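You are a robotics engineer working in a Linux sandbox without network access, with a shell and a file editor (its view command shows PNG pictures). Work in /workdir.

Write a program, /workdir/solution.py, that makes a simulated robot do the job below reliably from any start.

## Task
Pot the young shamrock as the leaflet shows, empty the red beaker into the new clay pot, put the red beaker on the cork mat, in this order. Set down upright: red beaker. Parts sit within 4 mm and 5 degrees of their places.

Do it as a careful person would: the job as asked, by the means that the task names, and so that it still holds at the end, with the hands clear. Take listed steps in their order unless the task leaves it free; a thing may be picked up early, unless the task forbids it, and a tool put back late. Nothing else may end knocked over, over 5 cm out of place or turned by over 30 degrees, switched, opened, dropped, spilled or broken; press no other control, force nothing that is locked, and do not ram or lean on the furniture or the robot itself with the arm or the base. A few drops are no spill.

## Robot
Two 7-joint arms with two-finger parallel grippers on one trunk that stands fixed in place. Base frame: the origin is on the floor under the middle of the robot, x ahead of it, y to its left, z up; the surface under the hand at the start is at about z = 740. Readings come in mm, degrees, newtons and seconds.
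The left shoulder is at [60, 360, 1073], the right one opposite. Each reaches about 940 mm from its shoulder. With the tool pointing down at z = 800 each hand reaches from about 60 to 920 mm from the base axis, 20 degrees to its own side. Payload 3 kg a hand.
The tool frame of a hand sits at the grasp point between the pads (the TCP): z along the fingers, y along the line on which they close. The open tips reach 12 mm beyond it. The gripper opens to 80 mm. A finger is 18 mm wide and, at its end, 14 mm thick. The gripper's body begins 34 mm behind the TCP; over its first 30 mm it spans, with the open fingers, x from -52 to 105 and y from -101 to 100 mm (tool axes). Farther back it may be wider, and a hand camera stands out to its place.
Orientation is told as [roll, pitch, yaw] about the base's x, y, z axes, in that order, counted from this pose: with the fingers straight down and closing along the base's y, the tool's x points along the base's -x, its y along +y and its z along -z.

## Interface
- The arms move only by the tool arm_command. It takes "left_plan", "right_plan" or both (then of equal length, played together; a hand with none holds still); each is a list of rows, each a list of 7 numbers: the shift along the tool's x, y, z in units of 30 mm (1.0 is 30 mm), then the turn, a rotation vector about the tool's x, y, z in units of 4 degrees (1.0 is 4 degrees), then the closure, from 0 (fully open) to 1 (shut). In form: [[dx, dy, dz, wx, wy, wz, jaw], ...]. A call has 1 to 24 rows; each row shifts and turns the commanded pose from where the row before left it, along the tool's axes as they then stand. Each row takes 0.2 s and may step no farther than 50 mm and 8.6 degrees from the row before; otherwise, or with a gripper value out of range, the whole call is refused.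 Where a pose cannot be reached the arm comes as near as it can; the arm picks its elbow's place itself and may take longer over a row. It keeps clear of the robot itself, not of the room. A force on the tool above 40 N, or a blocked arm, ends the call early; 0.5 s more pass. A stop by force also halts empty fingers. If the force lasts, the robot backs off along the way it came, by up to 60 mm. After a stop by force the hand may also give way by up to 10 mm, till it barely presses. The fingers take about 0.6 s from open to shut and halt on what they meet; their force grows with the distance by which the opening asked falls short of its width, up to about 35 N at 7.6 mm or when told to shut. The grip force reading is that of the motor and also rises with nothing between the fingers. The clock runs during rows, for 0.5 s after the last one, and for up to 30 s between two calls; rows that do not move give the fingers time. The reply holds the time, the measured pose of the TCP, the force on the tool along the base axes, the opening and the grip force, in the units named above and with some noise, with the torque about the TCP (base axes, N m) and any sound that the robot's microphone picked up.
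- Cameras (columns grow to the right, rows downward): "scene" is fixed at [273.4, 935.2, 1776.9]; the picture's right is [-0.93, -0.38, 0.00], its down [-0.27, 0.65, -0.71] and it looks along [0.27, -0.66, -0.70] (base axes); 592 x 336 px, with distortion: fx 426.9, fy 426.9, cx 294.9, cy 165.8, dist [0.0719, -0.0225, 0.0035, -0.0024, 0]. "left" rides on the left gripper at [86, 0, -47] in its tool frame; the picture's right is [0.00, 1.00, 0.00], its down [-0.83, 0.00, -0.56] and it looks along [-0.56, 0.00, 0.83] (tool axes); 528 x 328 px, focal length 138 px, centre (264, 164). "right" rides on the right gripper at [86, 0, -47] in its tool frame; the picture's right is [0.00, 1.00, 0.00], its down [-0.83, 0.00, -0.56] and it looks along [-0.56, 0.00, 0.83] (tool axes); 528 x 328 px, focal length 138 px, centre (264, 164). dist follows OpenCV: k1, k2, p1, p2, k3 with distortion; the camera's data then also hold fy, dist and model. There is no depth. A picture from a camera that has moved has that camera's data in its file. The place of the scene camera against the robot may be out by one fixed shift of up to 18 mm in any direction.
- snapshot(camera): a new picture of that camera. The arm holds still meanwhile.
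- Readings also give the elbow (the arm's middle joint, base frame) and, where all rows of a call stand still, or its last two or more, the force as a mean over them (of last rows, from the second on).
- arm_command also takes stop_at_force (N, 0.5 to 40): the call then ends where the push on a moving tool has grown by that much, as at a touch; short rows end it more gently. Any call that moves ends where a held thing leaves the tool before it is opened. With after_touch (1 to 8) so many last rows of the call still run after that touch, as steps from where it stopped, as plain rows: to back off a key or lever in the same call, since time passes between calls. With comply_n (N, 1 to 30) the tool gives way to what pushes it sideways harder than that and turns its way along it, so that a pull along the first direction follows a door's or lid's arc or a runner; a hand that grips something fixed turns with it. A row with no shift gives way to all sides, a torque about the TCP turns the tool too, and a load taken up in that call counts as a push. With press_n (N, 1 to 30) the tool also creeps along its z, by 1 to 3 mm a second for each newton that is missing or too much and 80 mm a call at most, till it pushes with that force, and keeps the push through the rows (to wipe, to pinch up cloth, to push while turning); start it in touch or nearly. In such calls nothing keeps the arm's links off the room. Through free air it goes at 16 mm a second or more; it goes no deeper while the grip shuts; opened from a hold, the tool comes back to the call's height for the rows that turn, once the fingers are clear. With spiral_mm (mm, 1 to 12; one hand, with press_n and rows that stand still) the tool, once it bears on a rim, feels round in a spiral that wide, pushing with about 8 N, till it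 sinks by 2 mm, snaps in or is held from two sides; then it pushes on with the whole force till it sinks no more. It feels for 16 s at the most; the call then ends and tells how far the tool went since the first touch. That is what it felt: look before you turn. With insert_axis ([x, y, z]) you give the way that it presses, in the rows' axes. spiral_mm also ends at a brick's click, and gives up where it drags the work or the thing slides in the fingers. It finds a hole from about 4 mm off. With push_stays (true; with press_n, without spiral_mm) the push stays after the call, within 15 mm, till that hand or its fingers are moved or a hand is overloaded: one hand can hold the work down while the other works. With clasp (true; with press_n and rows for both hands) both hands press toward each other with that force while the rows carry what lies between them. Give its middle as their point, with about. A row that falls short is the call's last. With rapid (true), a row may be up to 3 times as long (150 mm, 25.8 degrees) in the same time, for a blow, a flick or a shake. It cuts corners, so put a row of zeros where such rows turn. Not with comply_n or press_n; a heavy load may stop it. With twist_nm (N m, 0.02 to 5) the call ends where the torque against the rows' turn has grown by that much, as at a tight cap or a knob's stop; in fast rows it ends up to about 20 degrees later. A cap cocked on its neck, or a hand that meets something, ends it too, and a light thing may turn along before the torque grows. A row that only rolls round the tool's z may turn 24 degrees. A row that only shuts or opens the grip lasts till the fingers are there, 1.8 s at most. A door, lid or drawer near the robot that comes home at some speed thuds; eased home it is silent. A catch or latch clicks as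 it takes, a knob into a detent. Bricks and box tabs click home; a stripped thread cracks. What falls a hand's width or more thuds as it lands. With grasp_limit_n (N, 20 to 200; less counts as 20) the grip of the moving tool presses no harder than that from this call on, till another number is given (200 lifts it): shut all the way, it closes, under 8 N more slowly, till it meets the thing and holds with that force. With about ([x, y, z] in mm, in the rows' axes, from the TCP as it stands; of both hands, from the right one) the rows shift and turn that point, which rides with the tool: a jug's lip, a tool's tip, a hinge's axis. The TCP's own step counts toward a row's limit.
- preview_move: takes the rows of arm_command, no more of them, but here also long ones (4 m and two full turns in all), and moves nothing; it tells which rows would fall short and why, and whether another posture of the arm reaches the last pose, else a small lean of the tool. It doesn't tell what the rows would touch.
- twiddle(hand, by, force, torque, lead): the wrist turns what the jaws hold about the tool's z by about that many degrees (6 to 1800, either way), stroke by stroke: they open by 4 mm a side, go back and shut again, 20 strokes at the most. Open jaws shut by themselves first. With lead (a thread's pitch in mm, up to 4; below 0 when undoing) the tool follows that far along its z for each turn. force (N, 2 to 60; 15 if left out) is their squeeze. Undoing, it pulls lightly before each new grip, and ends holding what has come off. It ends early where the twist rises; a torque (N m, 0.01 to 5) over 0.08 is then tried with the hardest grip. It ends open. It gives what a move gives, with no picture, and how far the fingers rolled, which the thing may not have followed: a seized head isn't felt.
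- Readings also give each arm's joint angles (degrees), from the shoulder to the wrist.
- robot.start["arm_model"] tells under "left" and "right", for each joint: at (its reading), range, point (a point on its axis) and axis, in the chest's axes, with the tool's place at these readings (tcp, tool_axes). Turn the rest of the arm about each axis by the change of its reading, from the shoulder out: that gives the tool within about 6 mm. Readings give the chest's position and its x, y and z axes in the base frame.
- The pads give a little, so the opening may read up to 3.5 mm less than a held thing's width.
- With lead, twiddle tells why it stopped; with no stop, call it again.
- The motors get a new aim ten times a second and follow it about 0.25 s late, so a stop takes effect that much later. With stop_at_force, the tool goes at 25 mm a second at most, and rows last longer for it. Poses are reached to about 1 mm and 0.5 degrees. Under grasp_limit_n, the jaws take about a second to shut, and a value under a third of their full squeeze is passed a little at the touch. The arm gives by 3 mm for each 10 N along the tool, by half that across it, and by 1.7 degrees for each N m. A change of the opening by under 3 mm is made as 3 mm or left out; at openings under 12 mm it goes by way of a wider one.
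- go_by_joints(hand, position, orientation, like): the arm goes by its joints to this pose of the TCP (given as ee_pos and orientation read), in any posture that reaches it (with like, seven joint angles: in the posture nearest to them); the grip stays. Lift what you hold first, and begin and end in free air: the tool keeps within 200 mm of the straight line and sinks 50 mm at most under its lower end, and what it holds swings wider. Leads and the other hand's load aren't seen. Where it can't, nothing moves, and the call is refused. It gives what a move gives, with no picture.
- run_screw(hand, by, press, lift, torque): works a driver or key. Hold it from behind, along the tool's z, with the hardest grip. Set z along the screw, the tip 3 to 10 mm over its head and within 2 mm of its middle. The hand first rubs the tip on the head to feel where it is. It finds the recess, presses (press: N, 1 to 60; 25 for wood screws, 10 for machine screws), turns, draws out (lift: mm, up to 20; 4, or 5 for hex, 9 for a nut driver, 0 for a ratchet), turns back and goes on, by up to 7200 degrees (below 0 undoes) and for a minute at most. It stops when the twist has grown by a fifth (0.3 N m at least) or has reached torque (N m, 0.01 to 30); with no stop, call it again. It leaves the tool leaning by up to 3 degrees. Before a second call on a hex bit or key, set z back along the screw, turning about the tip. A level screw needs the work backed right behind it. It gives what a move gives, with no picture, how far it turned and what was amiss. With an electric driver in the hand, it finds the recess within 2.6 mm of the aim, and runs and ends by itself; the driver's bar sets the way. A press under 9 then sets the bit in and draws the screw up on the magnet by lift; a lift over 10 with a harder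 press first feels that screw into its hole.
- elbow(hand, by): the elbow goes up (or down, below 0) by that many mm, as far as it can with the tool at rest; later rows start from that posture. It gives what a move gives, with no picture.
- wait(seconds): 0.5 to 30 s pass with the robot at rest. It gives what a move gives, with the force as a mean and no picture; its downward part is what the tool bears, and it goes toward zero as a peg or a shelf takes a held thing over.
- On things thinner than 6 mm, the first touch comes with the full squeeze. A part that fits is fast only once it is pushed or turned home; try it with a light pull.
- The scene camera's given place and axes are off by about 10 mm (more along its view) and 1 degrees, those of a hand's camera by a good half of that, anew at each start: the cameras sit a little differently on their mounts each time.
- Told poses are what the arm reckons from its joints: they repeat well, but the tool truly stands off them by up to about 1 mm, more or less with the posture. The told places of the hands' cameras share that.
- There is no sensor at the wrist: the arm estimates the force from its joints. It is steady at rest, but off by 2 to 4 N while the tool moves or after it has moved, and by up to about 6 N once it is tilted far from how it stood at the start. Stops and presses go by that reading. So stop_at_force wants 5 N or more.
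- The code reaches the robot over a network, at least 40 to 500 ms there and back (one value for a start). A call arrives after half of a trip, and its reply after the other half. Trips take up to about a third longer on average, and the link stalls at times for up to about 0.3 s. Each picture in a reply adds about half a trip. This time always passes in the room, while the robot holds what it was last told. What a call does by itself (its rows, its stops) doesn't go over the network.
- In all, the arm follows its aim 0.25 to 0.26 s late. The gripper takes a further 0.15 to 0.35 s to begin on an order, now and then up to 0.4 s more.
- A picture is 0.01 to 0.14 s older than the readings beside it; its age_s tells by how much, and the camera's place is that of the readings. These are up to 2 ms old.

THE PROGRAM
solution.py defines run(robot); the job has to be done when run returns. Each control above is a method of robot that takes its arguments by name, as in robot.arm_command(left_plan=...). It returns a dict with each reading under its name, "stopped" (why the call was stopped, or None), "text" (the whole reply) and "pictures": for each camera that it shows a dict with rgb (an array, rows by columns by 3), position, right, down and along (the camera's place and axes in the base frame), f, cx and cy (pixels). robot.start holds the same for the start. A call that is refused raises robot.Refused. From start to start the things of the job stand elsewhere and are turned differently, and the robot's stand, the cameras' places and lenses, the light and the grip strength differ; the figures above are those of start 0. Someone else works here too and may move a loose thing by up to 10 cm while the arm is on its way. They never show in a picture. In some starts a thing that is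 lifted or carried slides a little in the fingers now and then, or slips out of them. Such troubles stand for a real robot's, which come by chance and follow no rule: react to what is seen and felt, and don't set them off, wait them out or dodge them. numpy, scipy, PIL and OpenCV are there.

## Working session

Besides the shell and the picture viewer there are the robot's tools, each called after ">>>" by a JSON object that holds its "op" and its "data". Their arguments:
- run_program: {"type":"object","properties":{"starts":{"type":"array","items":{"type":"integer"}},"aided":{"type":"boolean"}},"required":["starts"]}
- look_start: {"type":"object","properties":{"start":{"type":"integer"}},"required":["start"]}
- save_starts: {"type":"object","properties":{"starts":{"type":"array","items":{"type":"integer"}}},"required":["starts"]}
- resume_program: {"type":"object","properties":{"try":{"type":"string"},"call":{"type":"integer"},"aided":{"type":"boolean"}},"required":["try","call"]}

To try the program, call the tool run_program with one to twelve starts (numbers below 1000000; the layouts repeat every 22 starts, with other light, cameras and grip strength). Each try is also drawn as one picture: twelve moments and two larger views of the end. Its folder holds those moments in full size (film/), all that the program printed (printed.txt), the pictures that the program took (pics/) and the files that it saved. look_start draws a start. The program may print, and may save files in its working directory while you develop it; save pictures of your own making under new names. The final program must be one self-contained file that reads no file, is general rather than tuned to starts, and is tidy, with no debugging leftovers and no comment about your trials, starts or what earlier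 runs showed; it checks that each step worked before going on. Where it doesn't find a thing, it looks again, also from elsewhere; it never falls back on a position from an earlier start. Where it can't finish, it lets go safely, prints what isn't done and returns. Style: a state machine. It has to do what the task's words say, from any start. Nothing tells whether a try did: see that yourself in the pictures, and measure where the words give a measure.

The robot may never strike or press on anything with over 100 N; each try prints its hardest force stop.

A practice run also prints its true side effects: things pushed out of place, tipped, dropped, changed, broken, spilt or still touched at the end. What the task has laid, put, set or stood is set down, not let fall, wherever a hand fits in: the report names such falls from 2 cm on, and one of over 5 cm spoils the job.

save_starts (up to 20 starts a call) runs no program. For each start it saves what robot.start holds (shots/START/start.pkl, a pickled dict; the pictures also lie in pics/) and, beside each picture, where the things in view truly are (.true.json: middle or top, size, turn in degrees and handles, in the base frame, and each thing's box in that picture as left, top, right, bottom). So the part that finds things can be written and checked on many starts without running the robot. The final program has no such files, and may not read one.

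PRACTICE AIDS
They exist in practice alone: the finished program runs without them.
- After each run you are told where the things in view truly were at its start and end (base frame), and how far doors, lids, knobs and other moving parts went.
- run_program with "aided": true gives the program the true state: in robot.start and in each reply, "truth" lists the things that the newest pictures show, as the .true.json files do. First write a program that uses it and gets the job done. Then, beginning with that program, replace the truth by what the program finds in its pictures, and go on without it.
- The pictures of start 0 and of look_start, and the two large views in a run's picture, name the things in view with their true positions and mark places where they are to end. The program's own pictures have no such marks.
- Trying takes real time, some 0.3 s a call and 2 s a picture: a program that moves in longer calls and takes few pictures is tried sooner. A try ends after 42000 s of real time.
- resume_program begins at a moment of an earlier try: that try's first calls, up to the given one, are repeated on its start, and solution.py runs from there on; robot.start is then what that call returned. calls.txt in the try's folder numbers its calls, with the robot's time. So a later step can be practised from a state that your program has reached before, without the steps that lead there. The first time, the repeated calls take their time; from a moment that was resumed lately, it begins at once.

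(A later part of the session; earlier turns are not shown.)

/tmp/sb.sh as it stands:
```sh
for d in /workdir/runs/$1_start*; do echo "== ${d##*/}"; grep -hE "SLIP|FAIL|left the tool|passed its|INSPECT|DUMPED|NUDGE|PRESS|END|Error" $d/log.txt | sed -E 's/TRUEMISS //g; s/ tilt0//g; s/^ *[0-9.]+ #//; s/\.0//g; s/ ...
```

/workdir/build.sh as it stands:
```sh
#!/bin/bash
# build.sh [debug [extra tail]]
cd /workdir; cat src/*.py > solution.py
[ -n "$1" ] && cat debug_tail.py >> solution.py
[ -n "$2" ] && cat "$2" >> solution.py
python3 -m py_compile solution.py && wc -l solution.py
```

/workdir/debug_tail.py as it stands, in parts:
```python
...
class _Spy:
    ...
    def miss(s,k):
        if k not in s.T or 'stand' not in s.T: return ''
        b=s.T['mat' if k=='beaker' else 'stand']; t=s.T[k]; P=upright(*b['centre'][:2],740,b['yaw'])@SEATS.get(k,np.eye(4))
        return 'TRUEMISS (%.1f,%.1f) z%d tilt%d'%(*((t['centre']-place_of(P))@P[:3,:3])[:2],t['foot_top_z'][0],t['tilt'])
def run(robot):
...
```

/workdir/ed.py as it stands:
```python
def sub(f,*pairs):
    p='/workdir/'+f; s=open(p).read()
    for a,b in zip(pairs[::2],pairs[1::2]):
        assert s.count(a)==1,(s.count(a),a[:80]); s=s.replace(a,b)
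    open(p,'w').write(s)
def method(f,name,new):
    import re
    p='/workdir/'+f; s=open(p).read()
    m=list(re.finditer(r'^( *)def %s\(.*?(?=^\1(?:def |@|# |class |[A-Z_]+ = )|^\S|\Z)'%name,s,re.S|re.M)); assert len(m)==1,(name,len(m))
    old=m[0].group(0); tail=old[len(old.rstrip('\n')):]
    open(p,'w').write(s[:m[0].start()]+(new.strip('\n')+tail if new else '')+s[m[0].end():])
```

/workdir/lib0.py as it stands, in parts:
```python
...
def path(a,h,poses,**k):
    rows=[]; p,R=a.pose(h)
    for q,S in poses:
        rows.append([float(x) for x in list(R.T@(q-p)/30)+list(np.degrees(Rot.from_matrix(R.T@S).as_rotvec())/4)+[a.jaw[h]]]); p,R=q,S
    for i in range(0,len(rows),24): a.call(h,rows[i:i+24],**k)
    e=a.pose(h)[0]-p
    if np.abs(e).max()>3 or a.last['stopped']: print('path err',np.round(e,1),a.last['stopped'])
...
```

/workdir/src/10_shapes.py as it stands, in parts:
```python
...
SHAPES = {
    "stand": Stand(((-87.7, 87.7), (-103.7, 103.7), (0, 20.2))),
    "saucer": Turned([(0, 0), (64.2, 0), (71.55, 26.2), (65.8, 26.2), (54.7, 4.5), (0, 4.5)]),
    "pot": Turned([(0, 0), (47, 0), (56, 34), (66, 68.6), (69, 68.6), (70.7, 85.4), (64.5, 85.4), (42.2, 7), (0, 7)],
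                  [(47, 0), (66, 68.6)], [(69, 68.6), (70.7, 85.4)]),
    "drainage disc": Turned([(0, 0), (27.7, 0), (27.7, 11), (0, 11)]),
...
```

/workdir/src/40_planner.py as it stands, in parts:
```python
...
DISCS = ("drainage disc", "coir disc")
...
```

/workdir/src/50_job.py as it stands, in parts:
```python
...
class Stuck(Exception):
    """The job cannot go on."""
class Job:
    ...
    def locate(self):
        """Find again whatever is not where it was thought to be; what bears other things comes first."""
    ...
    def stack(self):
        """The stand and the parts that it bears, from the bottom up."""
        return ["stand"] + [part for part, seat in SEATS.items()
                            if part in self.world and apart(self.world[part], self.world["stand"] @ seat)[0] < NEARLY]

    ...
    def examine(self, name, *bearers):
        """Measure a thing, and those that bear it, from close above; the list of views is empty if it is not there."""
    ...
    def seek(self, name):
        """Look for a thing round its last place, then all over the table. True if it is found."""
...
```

```bash
cd /workdir && cat > /tmp/e2.py <<'E'
import sys; sys.path.insert(0,'/workdir')
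from ed import *
method('src/50_job.py','locate','''    def locate(self):
        """Find again whatever is not where it was thought to be; what bears other things comes first."""
        while self.doubted:
            name = min(self.doubted, key=list(SHAPES).index)
            potted = name in DISCS and name in self.stack()
            if not (potted and self.examine(name, "stand") or self.seek(name)):
                raise Stuck("cannot find the " + name)
            self.doubted.remove(name)
        return self.judge
''')
E
python3 /tmp/e2.py; sed -i 's/^WHO=.*/WHO=("saucer","pot","drainage disc","coir disc"); LAST="shamrock"; TIMES=4/' /tmp/x_slip.py; ./build.sh debug /tmp/x_slip.py; python3 -c "import solution"
```

```text
1965 solution.py
```

>>> {"op": "run_program", "data": {"starts": [356,360,362,367,345,350], "aided": true}}

```text
start 356: the program ran to its end; ended at 759 s after 446 calls; force stops 0; side effects: none; picture: runs/129_start356/film.png
truly, at the start (base frame, mm): wooden pot stand middle [677.0, 42.0, 750.0], turned -63.0 degrees; yellow name label middle [623.0, -138.0, 769.0], turned -99.0 degrees; glazed saucer middle [651.0, 270.0, 753.0], turned -168.0 degrees; new clay pot middle [854.0, 396.0, 783.0], turned 87.0 degrees; drainage disc middle [583.0, 439.0, 746.0], turned -116.0 degrees; coir disc middle [717.0, 411.0, 747.0], turned 50.0 degrees; young shamrock middle [745.0, -314.0, 763.0], turned 125.0 degrees; red beaker middle [787.0, -162.0, 810.0], turned 85.0 degrees; cork mat top [589.0, -290.0, 745.0], turned -87.0 degrees; first young leaf tuft middle [722.0, -296.0, 830.0], turned to 0.0 degrees (shut -45.0, open 60.0); second young leaf tuft middle [723.0, -330.0, 834.0], turned to 0.0 degrees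 (shut -45.0, open 60.0); fifth young leaf tuft middle [754.0, -288.0, 834.0], turned to 0.0 degrees (shut -45.0, open 60.0); third young leaf tuft middle [754.0, -338.0, 838.0], turned to 0.0 degrees (shut -45.0, open 60.0); fourth young leaf tuft middle [772.0, -314.0, 836.0], turned to 0.0 degrees (shut -45.0, open 60.0); little label block middle [623.0, -138.0, 750.0], turned -99.0 degrees; cork mat middle [589.0, -290.0, 743.0], turned -87.0 degrees
truly, at the end (base frame, mm): wooden pot stand middle [677.0, 42.0, 750.0], turned -63.0 degrees; yellow name label middle [624.0, -138.0, 769.0], turned -99.0 degrees; glazed saucer middle [692.0, 51.0, 759.0], turned 137.0 degrees; new clay pot middle [692.0, 50.0, 795.0], turned -77.0 degrees; coir disc middle [691.0, 49.0, 777.0], turned 67.0 degrees; young shamrock middle [745.0, -314.0, 763.0], turned 125.0 degrees; red beaker middle [787.0, -162.0, 810.0], turned 85.0 degrees; cork mat top [589.0, -290.0, 745.0], turned -87.0 degrees; second young leaf tuft middle [723.0, -330.0, 834.0], turned to 0.0 degrees (shut -45.0, open 60.0)
truly, parts that move: first young leaf tuft turns from -45 (shut) to 60 (open) degrees: 0 at the start, 0 to 0 on the way, 0 at the end; second young leaf tuft turns from -45 (shut) to 60 (open) degrees: 0 at the start, 0 to 0 on the way, 0 at the end; fifth young leaf tuft turns from -45 (shut) to 60 (open) degrees: 0 at the start, 0 to 0 on the way, 0 at the end; third young leaf tuft turns from -45 (shut) to 60 (open) degrees: 0 at the start, 0 to 0 on the way, 0 at the end; fourth young leaf tuft turns from -45 (shut) to 60 (open) degrees: 0 at the start, 0 to 0 on the way, 0 at the end

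start 360: the program ran to its end; ended at 696 s after 413 calls; force stops 0; side effects: none; picture: runs/129_start360/film.png
truly, at the start (base frame, mm): wooden pot stand middle [644.0, -73.0, 750.0], turned -92.0 degrees; yellow name label middle [609.0, -264.0, 769.0], turned -98.0 degrees; glazed saucer middle [855.0, 299.0, 753.0], turned -51.0 degrees; new clay pot middle [633.0, 181.0, 783.0], turned 176.0 degrees; drainage disc middle [805.0, 76.0, 746.0], turned 131.0 degrees; coir disc middle [857.0, -25.0, 747.0], turned -115.0 degrees; young shamrock middle [901.0, -130.0, 763.0], turned -116.0 degrees; red beaker middle [705.0, -257.0, 810.0], turned -72.0 degrees; cork mat top [732.0, -480.0, 745.0], turned -73.0 degrees; little label block middle [609.0, -264.0, 750.0], turned -98.0 degrees; cork mat middle [732.0, -480.0, 743.0], turned -73.0 degrees
truly, at the end (base frame, mm): wooden pot stand middle [644.0, -73.0, 750.0], turned -92.0 degrees; yellow name label middle [609.0, -263.0, 769.0], turned -99.0 degrees; glazed saucer middle [660.0, -76.0, 759.0], turned -110.0 degrees; new clay pot middle [661.0, -75.0, 795.0], turned -170.0 degrees; coir disc middle [660.0, -75.0, 777.0], turned 88.0 degrees; young shamrock middle [737.0, 194.0, 763.0], turned -90.0 degrees; red beaker middle [705.0, -257.0, 810.0], turned -72.0 degrees; cork mat top [732.0, -480.0, 745.0], turned -73.0 degrees
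truly, parts that move: fourth young leaf tuft turns from -45 (shut) to 60 (open) degrees: 0 at the start, -25 to 0 on the way, -0.6 at the end; fifth young leaf tuft turns from -45 (shut) to 60 (open) degrees: 0 at the start, -11.5 to 0 on the way, -0.7 at the end; third young leaf tuft turns from -45 (shut) to 60 (open) degrees: 0 at the start, 0 to 3.6 on the way, 0.5 at the end; first young leaf tuft turns from -45 (shut) to 60 (open) degrees: 0 at the start, -20.6 to 0 on the way, -0.8 at the end; second young leaf tuft turns from -45 (shut) to 60 (open) degrees: 0 at the start, 0 to 0.1 on the way, 0.1 at the end

start 362: the program ran to its end; ended at 1171 s after 585 calls; force stops 0; side effects: none; picture: runs/129_start362/film.png
truly, at the start (base frame, mm): wooden pot stand middle [811.0, -81.0, 750.0], turned -161.0 degrees; yellow name label middle [648.0, -86.0, 769.0], turned -95.0 degrees; glazed saucer middle [614.0, 257.0, 753.0], turned -95.0 degrees; new clay pot middle [815.0, 276.0, 783.0], turned 168.0 degrees; drainage disc middle [599.0, 392.0, 746.0], turned 75.0 degrees; coir disc middle [842.0, 442.0, 747.0], turned 24.0 degrees; young shamrock middle [781.0, -320.0, 763.0], turned 138.0 degrees; red beaker middle [557.0, -79.0, 810.0], turned -76.0 degrees; cork mat top [616.0, -222.0, 745.0], turned -95.0 degrees
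truly, at the end (base frame, mm): wooden pot stand middle [812.0, -81.0, 750.0], turned -161.0 degrees; yellow name label middle [648.0, -86.0, 769.0], turned -95.0 degrees; glazed saucer middle [816.0, -95.0, 759.0], turned -129.0 degrees; new clay pot middle [954.0, 325.0, 783.0], turned -1.0 degrees; drainage disc middle [679.0, 167.0, 759.0], turned -39.0 degrees; coir disc middle [668.0, 169.0, 746.0], turned 135.0 degrees; young shamrock middle [781.0, -320.0, 763.0], turned 138.0 degrees; red beaker middle [557.0, -79.0, 810.0], turned -76.0 degrees; cork mat top [616.0, -222.0, 745.0], turned -95.0 degrees
truly, parts that move: fifth young leaf tuft turns from -45 (shut) to 60 (open) degrees: 0 at the start, 0 to 0 on the way, 0 at the end; first young leaf tuft turns from -45 (shut) to 60 (open) degrees: 0 at the start, 0 to 0 on the way, 0 at the end; fourth young leaf tuft turns from -45 (shut) to 60 (open) degrees: 0 at the start, 0 to 0 on the way, 0 at the end; second young leaf tuft turns from -45 (shut) to 60 (open) degrees: 0 at the start, 0 to 0 on the way, 0 at the end; third young leaf tuft turns from -45 (shut) to 60 (open) degrees: 0 at the start, 0 to 0 on the way, 0 at the end
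Stopped: nowhere to put the pot
pot: not done
drainage disc: not done
coir disc: not done
shamrock: not done
label: not done
soil: not done
beaker: not done

start 367: the program ran to its end; ended at 1300 s after 659 calls; force stops 0; side effects: none; picture: runs/129_start367/film.png
truly, at the start (base frame, mm): wooden pot stand middle [812.0, -82.0, 750.0], turned -110.0 degrees; yellow name label middle [609.0, -144.0, 769.0], turned -70.0 degrees; glazed saucer middle [604.0, 166.0, 753.0], turned 111.0 degrees; new clay pot middle [829.0, 148.0, 783.0], turned -73.0 degrees; drainage disc middle [755.0, 321.0, 746.0], turned 152.0 degrees; coir disc middle [630.0, 384.0, 747.0], turned 109.0 degrees; young shamrock middle [803.0, -316.0, 763.0], turned 89.0 degrees; red beaker middle [762.0, -401.0, 810.0], turned 75.0 degrees; cork mat top [651.0, -374.0, 745.0], turned -86.0 degrees; second young leaf tuft middle [775.0, -316.0, 834.0], turned to 0.0 degrees (shut -45.0, open 60.0); third young leaf tuft middle [795.0, -341.0, 838.0], turned to 0.0 degrees (shut -45.0, open 60.0); first young leaf tuft middle [795.0, -288.0, 830.0], turned to 0.0 degrees (shut -45.0, open 60.0); fourth young leaf tuft middle [824.0, -333.0, 836.0], turned to 0.0 degrees (shut -45.0, open 60.0); fifth young leaf tuft middle [826.0, -301.0, 834.0], turned to 0.0 degrees (shut -45.0, open 60.0)
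truly, at the end (base frame, mm): wooden pot stand middle [813.0, -141.0, 750.0], turned -110.0 degrees; yellow name label middle [609.0, -144.0, 769.0], turned -70.0 degrees; glazed saucer middle [826.0, -145.0, 759.0], turned 52.0 degrees; new clay pot middle [828.0, -147.0, 795.0], turned -159.0 degrees; coir disc middle [630.0, 384.0, 747.0], turned 109.0 degrees; young shamrock middle [736.0, 321.0, 763.0], turned -126.0 degrees; red beaker middle [741.0, 201.0, 810.0], turned 90.0 degrees; cork mat top [651.0, -374.0, 745.0], turned -86.0 degrees; third young leaf tuft middle [756.0, 336.0, 839.0], turned to -0.6 degrees (shut -45.0, open 60.0); fourth young leaf tuft middle [729.0, 346.0, 836.0], turned to -0.6 degrees (shut -45.0, open 60.0); second young leaf tuft middle [759.0, 305.0, 834.0], turned to -0.6 degrees (shut -45.0, open 60.0); fifth young leaf tuft middle [709.0, 322.0, 834.0], turned to -0.3 degrees (shut -45.0, open 60.0); first young leaf tuft middle [726.0, 294.0, 830.0], turned to -0.3 degrees (shut -45.0, open 60.0); cork mat middle [651.0, -374.0, 743.0], turned -86.0 degrees
truly, parts that move: second young leaf tuft turns from -45 (shut) to 60 (open) degrees: 0 at the start, -21.7 to 0 on the way, -0.6 at the end; third young leaf tuft turns from -45 (shut) to 60 (open) degrees: 0 at the start, -0.6 to 0.1 on the way, -0.6 at the end; first young leaf tuft turns from -45 (shut) to 60 (open) degrees: 0 at the start, -5.2 to 0 on the way, -0.3 at the end; fourth young leaf tuft turns from -45 (shut) to 60 (open) degrees: 0 at the start, -11.3 to 0.2 on the way, -0.6 at the end; fifth young leaf tuft turns from -45 (shut) to 60 (open) degrees: 0 at the start, -33.5 to 0 on the way, -0.3 at the end
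se 'ASIDE %s'%np.round(place_of(job.asides[0,0]))))
                                                                                                                                                                            ^^^^^^^^^^^^^^^^^
AttributeError: 'NoneType' object has no attribute 'grip'

start 345: the program ran to its end; ended at 1290 s after 661 calls; force stops 0; side effects: none; picture: runs/129_start345/film.png
truly, at the start (base frame, mm): wooden pot stand middle [812.0, -82.0, 750.0], turned -110.0 degrees; yellow name label middle [609.0, -144.0, 769.0], turned -70.0 degrees; glazed saucer middle [604.0, 166.0, 753.0], turned 111.0 degrees; new clay pot middle [829.0, 148.0, 783.0], turned -73.0 degrees; drainage disc middle [755.0, 321.0, 746.0], turned 152.0 degrees; coir disc middle [630.0, 384.0, 747.0], turned 109.0 degrees; young shamrock middle [803.0, -316.0, 763.0], turned 89.0 degrees; red beaker middle [762.0, -401.0, 810.0], turned 75.0 degrees; cork mat top [651.0, -374.0, 745.0], turned -86.0 degrees; second young leaf tuft middle [775.0, -316.0, 834.0], turned to 0.0 degrees (shut -45.0, open 60.0); third young leaf tuft middle [795.0, -341.0, 838.0], turned to 0.0 degrees (shut -45.0, open 60.0); first young leaf tuft middle [795.0, -288.0, 830.0], turned to 0.0 degrees (shut -45.0, open 60.0); fifth young leaf tuft middle [826.0, -301.0, 834.0], turned to 0.0 degrees (shut -45.0, open 60.0); little label block middle [609.0, -144.0, 750.0], turned -70.0 degrees; cork mat middle [651.0, -374.0, 743.0], turned -86.0 degrees
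truly, at the end (base frame, mm): wooden pot stand middle [786.0, -98.0, 750.0], turned -110.0 degrees; yellow name label middle [611.0, -143.0, 769.0], turned -70.0 degrees; glazed saucer middle [800.0, -103.0, 759.0], turned 98.0 degrees; new clay pot middle [807.0, -109.0, 795.0], turned -90.0 degrees; coir disc middle [803.0, -116.0, 777.0], turned 42.0 degrees; young shamrock middle [803.0, -316.0, 763.0], turned 89.0 degrees; red beaker middle [762.0, -401.0, 810.0], turned 75.0 degrees; cork mat top [651.0, -374.0, 745.0], turned -86.0 degrees; cork mat middle [651.0, -374.0, 743.0], turned -86.0 degrees
truly, parts that move: second young leaf tuft turns from -45 (shut) to 60 (open) degrees: 0 at the start, 0 to 0 on the way, 0 at the end; third young leaf tuft turns from -45 (shut) to 60 (open) degrees: 0 at the start, 0 to 0 on the way, 0 at the end; first young leaf tuft turns from -45 (shut) to 60 (open) degrees: 0 at the start, 0 to 0 on the way, 0 at the end; fifth young leaf tuft turns from -45 (shut) to 60 (open) degrees: 0 at the start, 0 to 0 on the way, 0 at the end; fourth young leaf tuft turns from -45 (shut) to 60 (open) degrees: 0 at the start, 0 to 0 on the way, 0 at the end
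Stopped: -0.02124999999999999 is not a number from 0 to 1
saucer: 10 mm off its place
coir disc: not done
shamrock: not done
label: not done
soil: not done
beaker: not done

start 350: the program ran to its end; ended at 1274 s after 603 calls; force stops 0; side effects: none; picture: runs/129_start350/film.png
truly, at the start (base frame, mm): wooden pot stand middle [770.0, 21.0, 750.0], turned 105.0 degrees; yellow name label middle [630.0, -148.0, 769.0], turned -67.0 degrees; glazed saucer middle [631.0, 239.0, 753.0], turned 103.0 degrees; new clay pot middle [842.0, 262.0, 783.0], turned -101.0 degrees; drainage disc middle [567.0, 405.0, 746.0], turned 18.0 degrees; coir disc middle [695.0, 391.0, 747.0], turned -16.0 degrees; young shamrock middle [827.0, -150.0, 763.0], turned 113.0 degrees; red beaker middle [718.0, -236.0, 810.0], turned 0.0 degrees; cork mat top [608.0, -316.0, 745.0], turned -79.0 degrees; cork mat middle [608.0, -316.0, 743.0], turned -79.0 degrees; little label block middle [630.0, -148.0, 750.0], turned -67.0 degrees
truly, at the end (base frame, mm): wooden pot stand middle [733.0, 42.0, 750.0], turned 131.0 degrees; yellow name label middle [628.0, -148.0, 769.0], turned -65.0 degrees; glazed saucer middle [720.0, 34.0, 759.0], turned 24.0 degrees; new clay pot middle [721.0, 33.0, 795.0], turned -27.0 degrees; coir disc middle [720.0, 33.0, 777.0], turned -132.0 degrees; young shamrock middle [827.0, -150.0, 763.0], turned 113.0 degrees; red beaker middle [718.0, -236.0, 810.0], turned 0.0 degrees; cork mat top [608.0, -316.0, 745.0], turned -79.0 degrees; cork mat middle [608.0, -316.0, 743.0], turned -79.0 degrees
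truly, parts that move: first young leaf tuft turns from -45 (shut) to 60 (open) degrees: 0 at the start, 0 to 0 on the way, 0 at the end; fifth young leaf tuft turns from -45 (shut) to 60 (open) degrees: 0 at the start, 0 to 0 on the way, 0 at the end; second young leaf tuft turns from -45 (shut) to 60 (open) degrees: 0 at the start, 0 to 0 on the way, 0 at the end; third young leaf tuft turns from -45 (shut) to 60 (open) degrees: 0 at the start, 0 to 0 on the way, 0 at the end; fourth young leaf tuft turns from -45 (shut) to 60 (open) degrees: 0 at the start, 0 to 0 on the way, 0 at the end
```

```bash
cd /workdir; bash /tmp/sb.sh 129 110 | sed 's/inspect v\([0-9]*\) INSPECT/ I\1/'
```

```text
== 129_start345
60 SLIP saucer f0.69 went 68 (-66.7,-98.8) z761
72 v26 INSPECT saucer True s0.83/651 e(0.5,-1,-1.3) 
85 SLIP saucer f0.57 went 73 (-45.1,-67.5) z761
97 v35 INSPECT saucer True s0.84/650 e(-0.2,-1.3,-1.3) 
112 SLIP saucer f0.91 went 2 (-1.3,-3.7) z741 tilt7
124 v45 INSPECT saucer True s0.98/595 e(-0.2,-1.3,-0.1 t6/7) 
124 saucer: PRESS
126 saucer: PRESS
127 travel FAILED 
147 SLIP pot f0.90 went 5 (3,2.1) z752
161 v57 INSPECT pot True s0.92/618 e(-0.2,-0.3,-0.6) 
177 SLIP pot f0.42 went 7 (-0.9,-7.8) z752
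189 v67 INSPECT pot True s0.89/596 e(0.2,-0.8,-0.7) 
205 SLIP pot f0.93 went 4 (0.3,-5.2) z752
225 SLIP pot f0.41 went 2 (0.9,-4) z752
237 v83 INSPECT pot True s0.84/612 e(-0.2,-0.5,-0.9) 
268     7 (left hand): the held thing left the tool; the commanded pose is now the 
281 v98 INSPECT drainage True s0.78/239 e(-0.3,-0.3,-0.5) 
315 SLIP drainage f0.73 went 82 (-38.7,-82.2) z758 tilt165
330 v114 INSPECT drainage True s0.99/212 e(0,-0.7,-0.9 t16/165) 
352 v120 INSPECT drainage True s0.99/209 e(0.2,-0.6,-1 t17/165) 
374 v126 INSPECT drainage True s0.99/203 e(0.4,-1.2,-0.8 t11/165) 
386     5 (right hand): the held thing left the tool; the commanded pose is now the
399 v134 INSPECT drainage True s0.97/203 e(-0.3,-1.1,-1.1 t12/165) 
415 SLIP drainage f0.57 went 20 (2.6,6.2) z759
448 NUDGE drainage (2.6,6.2) z759 > (0.8,2.4) z759 
480 NUDGE drainage (0.8,2.4) z759 > (0.8,2.4) z759 
512 NUDGE drainage (0.8,2.4) z759 > (-0.2,2) z759 
544 NUDGE drainage (-0.2,2) z759 > (-0.2,2) z759 
576 NUDGE drainage (-0.2,2) z759 > (-0.2,2) z759 
608 NUDGE drainage (-0.2,2) z759 > (-0.2,2) z759 
658 SLIP coir f0.90 went 79 (11.1,6.1) z771
661 END todo ['coir', 'shamrock', 'label', 'soil', 'soil', 'beaker'] ['saucer: 10 mm off its place'] sauc (-0.
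== 129_start350
59 SLIP saucer f0.45 went 78 (138,-43.2) z733 tilt11
71 v26 INSPECT saucer True s0.95/586 e(0.6,-0.8,0.1 t11/11) 
88 SLIP saucer f0.82 went 1 (0.2,1) z746
105 SLIP pot f0.40 went 71 (58.4,-162.2) z725 tilt16
120 v41 INSPECT pot True s0.91/546 e(0.5,-1.3,-1.4 t15/16) 
136 SLIP pot f0.78 went 10 (9.1,-4) z752
148 v51 INSPECT pot True s0.92/621 e(0.6,-1,-0.9) 
164 SLIP pot f0.83 went 11 (9.2,-5.4) z752
179 v61 INSPECT pot True s0.91/600 e(0.9,-0.3,-1) 
192 SLIP pot f0.43 went 8 (8.3,-3.4) z752
227 SLIP drainage f0.45 went 38 (199.4,-59.5) z740
240 v81 INSPECT drainage True s0.90/244 e(0.7,-0.1,-0.5) 
253 SLIP drainage f0.74 went 9 (7.6,-2.7) z759
277 NUDGE drainage (7.6,-2.7) z759 > (3.1,-0.2) z759 
314 NUDGE drainage (3.1,-0.2) z759 > (3.1,-0.2) z759 
351 NUDGE drainage (3.1,-0.2) z759 > (2.5,-0.9) z759 
379 SLIP coir f0.45 went 65 (157.8,-113.4) z740
392 v122 INSPECT coir True s0.98/244 e(1.3,-0.6,-1) 
408 SLIP coir f0.37 went 69 (137.4,-95.7) z740
421 v131 INSPECT coir True s0.96/243 e(0.3,-0.7,-1) 
440 SLIP coir f0.78 went 18 (16.6,0) z771
461 dump DUMPED -> carry [([614, 297, 746], 180), ([567, 267, 747], 0), array([600., 280., 748.])] 
480 v149 INSPECT drainage True s0.82/242 e(0.6,-0.7,-0.5 t0/180) 
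490 v154 INSPECT coir True s0.95/240 e(1.3,-0.5,-1) 
509 SLIP drainage f0.89 went 3 (3,1.2) z759 tilt180
534 NUDGE drainage (3,1.2) z759 tilt180 > (2.4,0.5) z759 tilt180 
561 SLIP coir f0.42 went 60 (162.3,-25.9) z740
574 v177 INSPECT coir True s0.99/244 e(0.2,0.2,-1) 
603 END todo [] [] sauc (2.5,-0.9) z746 pot (1.1,-1) z752 drai (2.4,0.5) z759 tilt180 coir (1.7,-0.3) z771 sha
== 129_start356
41 SLIP saucer f0.37 went 67 (-159.6,47.4) z740
53 v20 INSPECT saucer True s0.99/594 e(-0.4,0.1,-0.9) 
69 SLIP saucer f0.74 went 73 (-79.8,23.5) z761
81 v29 INSPECT saucer True s0.91/651 e(0.4,0.3,-1.3) 
94 SLIP saucer f0.53 went 53 (-59.7,16.7) z761
106 v38 INSPECT saucer True s0.97/654 e(0,0.7,-1.3) 
119 SLIP saucer f0.55 went 45 (-49.9,13.9) z761
131 v47 INSPECT saucer True s0.99/646 e(-0.2,-0.1,-0.1 t1/0) 
162 SLIP pot f0.43 went 59 (-125.7,160.3) z740
174 v62 INSPECT pot True s0.94/611 e(-0.1,0.3,-0.3) 
187 SLIP pot f0.48 went 88 (-78.1,117) z729 tilt20
199 v71 INSPECT pot True s0.99/608 e(-0.1,0.6,-1 t20/20) 
212 SLIP pot f0.34 went 77 (-91.5,121.5) z723 tilt19
224 v80 INSPECT pot True s10/587 e(0,-0,-0.8 t18/19) 
237 SLIP pot f0.73 went 5 (-5.7,3.7) z752
274 SLIP drainage f0.62 went 59 (-137,28) z740
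293 v101 INSPECT drainage True s0.84/243 e(-0.7,-0,-0.5) 
312 SLIP drainage f0.75 went 1 (-0.3,1) z759
333 SLIP coir f0.74 went 149 (-153,42.9) z740
348 v117 INSPECT coir True s10/245 e(0.3,-0.1,-1) 
364 SLIP coir f0.36 went 72 (-144,38.3) z740
383 v126 INSPECT coir True s10/242 e(0.3,0.8,-1) 
404 SLIP coir f0.89 went 6 (-4.8,-1.2) z771
432 NUDGE coir (-4.8,-1.2) z771 > (0.1,-0.3) z771 
446 END todo [] [] sauc (-1.2,1.5) z746 pot (-0.3,1) z752 drai (-0.3,1) z759 coir (0.1,-0.3) z771 sham (348.1,
== 129_start360
41 SLIP saucer f0.57 went 69 (-166.1,71.3) z736 tilt7
53 v20 INSPECT saucer True s0.97/581 e(0.7,0.8,-0.2 t7/7) 
87 SLIP saucer f0.65 went 66 (-61.6,27.9) z761
99 v35 INSPECT saucer True s0.94/646 e(-0.7,0,-1.3) 
115 SLIP saucer f0.59 went 1 (-0.6,1) z746
132 v47 INSPECT pot True s0.93/615 e(-0.4,0.1,-0.3) 
150 SLIP pot f0.94 went 8 (-8.4,-3.3) z752
177 SLIP pot f0.58 went 11 (10.4,2.4) z751 tilt1
197 SLIP pot f0.69 went 9 (9.4,0.3) z752
219 SLIP pot f0.40 went 9 (10.4,1.4) z752
261 SLIP drainage f0.90 went 2 (0.4,2) z759
330 SLIP coir f0.56 went 131 (-58,184.1) z740 tilt180
350 v109 INSPECT coir True s10/254 e(0.4,0.4,0 t0/180) 
370 SLIP coir f0.77 went 4 (-3.5,-2.1) z771 tilt180
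399 NUDGE coir (-3.5,-2.1) z771 tilt180 > (1.4,0.1) z771 tilt180 
413 END todo [] [] sauc (2.4,0.1) z746 pot (1.4,1.1) z752 drai (0.4,2) z759 coir (1.4,0.1) z771 tilt180 sham (
== 129_start362
40     9 (right hand): the held thing left the tool; the commanded pose is now the
42 SLIP saucer f0.68 went 41 (32.2,-251.3) z740
54 v20 INSPECT saucer True s10/598 e(-1.2,-1.1,-0.9) 
67 SLIP saucer f0.75 went 61 (9.9,-70.2) z761
79 v29 INSPECT saucer True s0.96/638 e(-0.8,-1.1,0.3) 
95 SLIP saucer f0.41 went 48 (8.2,-53.7) z761
107 v38 INSPECT saucer True s0.87/649 e(-1.2,0.3,0.3 t1/0) 
123 SLIP saucer f0.55 went 1 (-1.1,-0.8) z746
142 SLIP pot f0.45 went 76 (-66.1,-204.8) z740
157 v53 INSPECT pot True s0.88/541 e(-0.2,-0.8,-0.3) 
170 SLIP pot f0.67 went 99 (-22.1,-107.8) z743 tilt14
187 v62 INSPECT pot True s0.95/601 e(-1,-1.3,0.2 t14/14) 
200 SLIP pot f0.54 went 9 (-3.7,-8.4) z752
222 SLIP pot f0.66 went 8 (6.4,-3.4) z751
235 v78 INSPECT pot True s0.85/591 e(-0.6,-0.2,-1) 
292 SLIP drainage f0.56 went 112 (61.9,-180.1) z740 tilt180
308 v99 INSPECT drainage True s0.91/243 e(-1.1,-1,-0.5 t0/180) 
324 SLIP drainage f0.31 went 61 (60.4,-175.3) z740 tilt180
337 v108 INSPECT drainage True s0.89/242 e(-1.1,-0.8,-0.5 t0/180) 
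350 SLIP drainage f0.61 went 77 (27.8,-82.7) z758 tilt17
368 v118 INSPECT drainage True s0.96/220 e(-0.8,-1.1,-0 t17/17) 
390 v124 INSPECT drainage True s0.96/214 e(-0.6,-1.4,-0.2 t14/17) 
409 v130 INSPECT drainage True s0.96/221 e(-0.7,-1,0.1 t17/17) 
423     5 (right hand): the held thing left the tool; the commanded pose is now the
442 v139 INSPECT drainage True s0.90/249 e(-0.3,-0.4,0.6 t28/29) 
463 SLIP drainage f0.88 went 2 (-1.4,1.4) z759
511 SLIP coir f0.48 went 33 (76.7,-161.9) z740
524 v163 INSPECT coir True s0.99/236 e(-0.7,-1.1,-1) 
537 SLIP coir f0.71 went 34 (4.9,-32.5) z757 tilt74
561 v173 INSPECT coir True s0.89/210 e(-0.8,-0.5,-0 t106/74) 
580 dump DUMPED -> carry [([719, 190, 759], 180), ([707, 191, 746], 0), array([700., 180., 748.])] 
585 END todo ['pot', 'drainage', 'coir disc', 'shamrock', 'label', 'soil', 'soil', 'beaker'] [] sauc (0.8,-1.5
== 129_start367
46 SLIP saucer f0.58 went 65 (-94.5,-136.6) z729 tilt16
58 v23 INSPECT saucer True s0.94/645 e(0.6,-0.6,0.1 t16/16) 
84 saucer: PRESS
96 saucer: PRESS
144 SLIP pot f0.67 went 104 (-59.2,-142.9) z725 tilt25
156 v47 INSPECT pot True s0.98/606 e(1.4,-1,-0.6 t25/25) 
172 SLIP pot f0.94 went 8 (-0.9,-7.8) z751 tilt1
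196 SLIP pot f0.90 went 2 (1.2,-1.7) z752
216 SLIP pot f0.69 went 10 (3,-9.6) z752
229 v71 INSPECT pot True s0.92/616 e(0.7,0.4,-1.4) 
285 SLIP drainage f0.69 went 73 (-45.1,-90.9) z761
298 v93 INSPECT drainage True s0.96/260 e(-0.4,-0.3,0.8) 
320 v99 INSPECT drainage True s0.96/254 e(-0.1,-0.2,-0.9) 
342 v105 INSPECT drainage True s0.93/252 e(-0,-0,-0.8) 
358 SLIP drainage f0.35 went 20 (-46.4,-90.3) z761
377 v114 INSPECT drainage True s0.96/250 e(0.5,0.5,-0.9) 
399 v120 INSPECT drainage True s0.94/253 e(0.5,0.3,-1) 
421 v126 INSPECT drainage True s0.93/253 e(0.2,0.5,-1.3) 
437 SLIP drainage f0.39 went 58 (-47.6,-92.9) z761
456 v135 INSPECT drainage True s0.94/256 e(0.5,-0.3,0.9 t2/0) 
478 v141 INSPECT drainage True s0.87/256 e(0.8,-0.2,-1.1) 
500 v147 INSPECT drainage True s0.91/255 e(0.8,-0.3,-1.2) 
519 SLIP drainage f0.78 went 4 (4,-0.7) z759
541     14 (right hand): the held thing left the tool; the commanded pose is now th
    wrap('choose',lambda r:'== %s: PRESS'%job.todo[0] if nm(r)=='press' else r and '== %s: %s %s grip%d cost%f
AttributeError: 'NoneType' object has no attribute 'grip'
659 END todo ['drainage', 'coir disc', 'shamrock', 'label', 'soil', 'soil', 'beaker'] [] sauc (-0.7,-2.4) z746
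```

```bash
cd /workdir && f(){ awk -v a=$2 -v b=$3 '{n=substr($2,2)+0} n>=a&&n<=b' runs/129_start$1/log.txt | sed -E 's/^ *[0-9.]+ #//; s/TRUEMISS //' | cut -c1-170; echo; }; f 345 112 134; f 362 575 585; f 367 298 345; f 367 530 560
```

```text
112 SLIP saucer f0.91 from z807 went 2 [798.0, -101.0, 767.0] (-1.3,-3.7) z741 tilt7
112 carry -> recover 
124 inspect v45 INSPECT saucer True s0.98/595 e(-0.2,-1.3,-0.1 t6/7) 
124 seek v45 saucer True e(-0.2,-1.3,-0.1 t6/7) 
124 SEEN saucer 10.0 seen (-2.8,-5.5) (-1.3,-3.7) z741 tilt7 yaw -110
124 choose == saucer: PRESS (0s cpu)
126 confirm v46 stand True s1.00/250 e(0.4,-1.8,0.1 y0) 
126 examine v46 saucer True s1.00/239 e(0.1,-1.5,-0.1 t6/7) 
126 SEEN saucer 9.8 seen (-2.0,-5.4) (-1.3,-3.7) z741 tilt7 yaw -110
126 choose == saucer: PRESS (0s cpu)
127 travel FAILED 
129 confirm v47 stand True s1.00/249 e(0.4,-1.9,0.1 y0) 
129 examine v47 saucer True s1.00/240 e(-0.0,-1.6,-0.1 t6/7) 
129 SEEN saucer 9.9 seen (-2.1,-5.5) (-1.3,-3.7) z741 tilt7 yaw -110
129 choose == pot: pot left grip1 cost3  (0s cpu)
133 confirm v48 pot True s0.98/242 e(0.1,-0.3,-0.3) 

575    MOVED drainage disc [768.0, 35.0, 856.0] [-55. 149. -88.] yaw -69.0 tilt 10 arm_command tcp [-12.  52.  77.] -> [-10. 178. -12.]
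575    MOVED coir disc [784.0, 61.0, 893.0] [-41. 116. -89.] yaw -68.0 tilt 80 arm_command tcp [-28.  26.  40.] -> [-26. 152. -48.]
576 weigh_up v178 True o9.8 priore(-5.9,-3.4,9.5 t0/10) s0.33/227 e(-7.0,-0.4,9.5 t1/10) 
578    MOVED drainage disc [713.0, 184.0, 768.0] [47. 32.  6.] yaw 2.0 tilt 49 arm_command tcp [45. 29. 77.] -> [ 50.  32. 112.]
578    MOVED coir disc [743.0, 177.0, 804.0] [-17.  14. -26.] yaw 233.0 tilt 20 arm_command tcp [15. 36. 41.] -> [20. 39. 76.]
579    MOVED drainage disc [760.0, 216.0, 774.0] [-41. -26. -15.] yaw 32.0 tilt 180 arm_command tcp [  3.   0. 106.] -> [-12.  -9. 110.]
579    MOVED coir disc [726.0, 191.0, 778.0] [-19.   0. -32.] yaw -9.0 tilt 0 arm_command tcp [ 37.  25. 102.] -> [ 22.  16. 106.]
580 dump DUMPED -> carry [([719.0, 190.0, 759.0], 180), ([707.0, 191.0, 746.0], 0), array([700., 180., 748.])] 
580 carry -> divert 
580 carry -> divert 
580 carry -> divert 
580 carry -> divert 
580 carry -> divert 
580 carry -> divert 
580 carry -> divert 
581    STOP arm_command stopped in row 6 (left hand): the force on the tool changed by as much as was asked; the c
582    MOVED pot [851.0, 268.0, 821.0] [100.  59. -35.] yaw 153.0 tilt 4 arm_command tcp [-48. -29.  52.] -> [-48. -29.  53.]
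582    MOVED leaflet [1056.0, 126.0, 873.0] [15. -4.  0.] yaw -4.0 tilt 0 arm_command tcp [-253.  113.    0.] -> [-253.  113.    1.]
583    MOVED pot [951.0, 327.0, 786.0] [ 3. -2. -3.] yaw -14.0 tilt 0 arm_command tcp [-148.  -88.   88.] -> [-186. -110.   88.]
583    MOVED drainage disc [718.0, 189.0, 759.0] [-38. -22.   0.] yaw 0.0 tilt 180 arm_command tcp [ 85.  50. 115.] -> [ 47.  28. 115.]
583    MOVED coir disc [706.0, 191.0, 746.0] [-37. -22.   0.] yaw 0.0 tilt 0 arm_command tcp [ 97.  48. 128.] -> [ 59.  26. 128.]
585 END todo ['pot', 'drainage disc', 'coir disc', 'shamrock', 'label', 'soil', 'soil', 'beaker'] [] sauc (0.8,-1.5) z746 tilt0 pot (-266.4,-353.6) z740 tilt0 drai (45.0,

298 inspect v93 INSPECT drainage disc True s0.96/260 e(-0.4,-0.3,0.8) 
298 seek v93 drainage disc True e(-0.4,-0.3,0.8) 
298 choose == drainage disc: drainage disc right grip5 cost8  (4s cpu)
303 confirm v94 drainage disc False s0.26/3600 e(16.2,12.1,0.8) 
303 approach -> recover 
320 inspect v99 INSPECT drainage disc True s0.96/254 e(-0.1,-0.2,-0.9) 
320 seek v99 drainage disc True e(-0.1,-0.2,-0.9) 
320 choose == drainage disc: drainage disc right grip5 cost8  (3s cpu)
325 confirm v100 drainage disc False s0.30/3600 e(16.6,16.1,-0.9) 
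325 approach -> recover 
342 inspect v105 INSPECT drainage disc True s0.93/252 e(-0.0,-0.0,-0.8) 
342 seek v105 drainage disc True e(-0.0,-0.0,-0.8) 
342 choose == drainage disc: drainage disc right grip5 cost8  (3s cpu)

531 confirm v155 shamrock True s0.91/56 e(0.2,-0.3,0.0 y-2) 
533 confirm v156 shamrock True s0.79/63 e(0.1,-0.5,0.0 y-2) 
535 confirm v157 shamrock True s0.77/71 e(0.1,-0.5,0.0 y-2) 
539 weigh_up v158 True o34.6 priore(-1.7,-1.2,-0.5 y-0 t0/1) s0.99/71 e(0.3,-0.6,-0.4 y-0 t1/1) 
539 grasp open 34.6 -> carry intool [ 0.2  1.2 -0.8] 
541    STOP arm_command stopped in row 14 (right hand): the held thing left the tool; the commanded pose is now th
541 carry -> recover 
548 find v160 shamrock True 0.51 s0.75/53 e(0.0,-1.7,0.0 y-141) 
550 watch v161 doubted {'shamrock'} 
550 examine v161 shamrock True 0.98 e(-0.1,-0.3,0.0 y0) 
550 seek v161 shamrock True e(-0.1,-0.3,0.0 y0) 
550 SEEN drainage disc 3.9 seen (3.7,-1.1) (4.0,-0.7) z759 tilt0 yaw -110
550 choose == drainage disc: shamrock right grip0 cost3 ASIDE [580. 140. 740.] (6s cpu)
552 confirm v162 shamrock True s0.89/55 e(-0.2,-0.5,0.0 y-0) 
554 confirm v163 shamrock True s0.86/56 e(-0.4,-0.4,0.0 y0) 
556 confirm v164 shamrock True s0.94/62 e(-0.3,-0.4,0.0 y-0) 
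558 confirm v165 shamrock True s0.90/71 e(-0.0,-0.3,0.0 y-0) 
```

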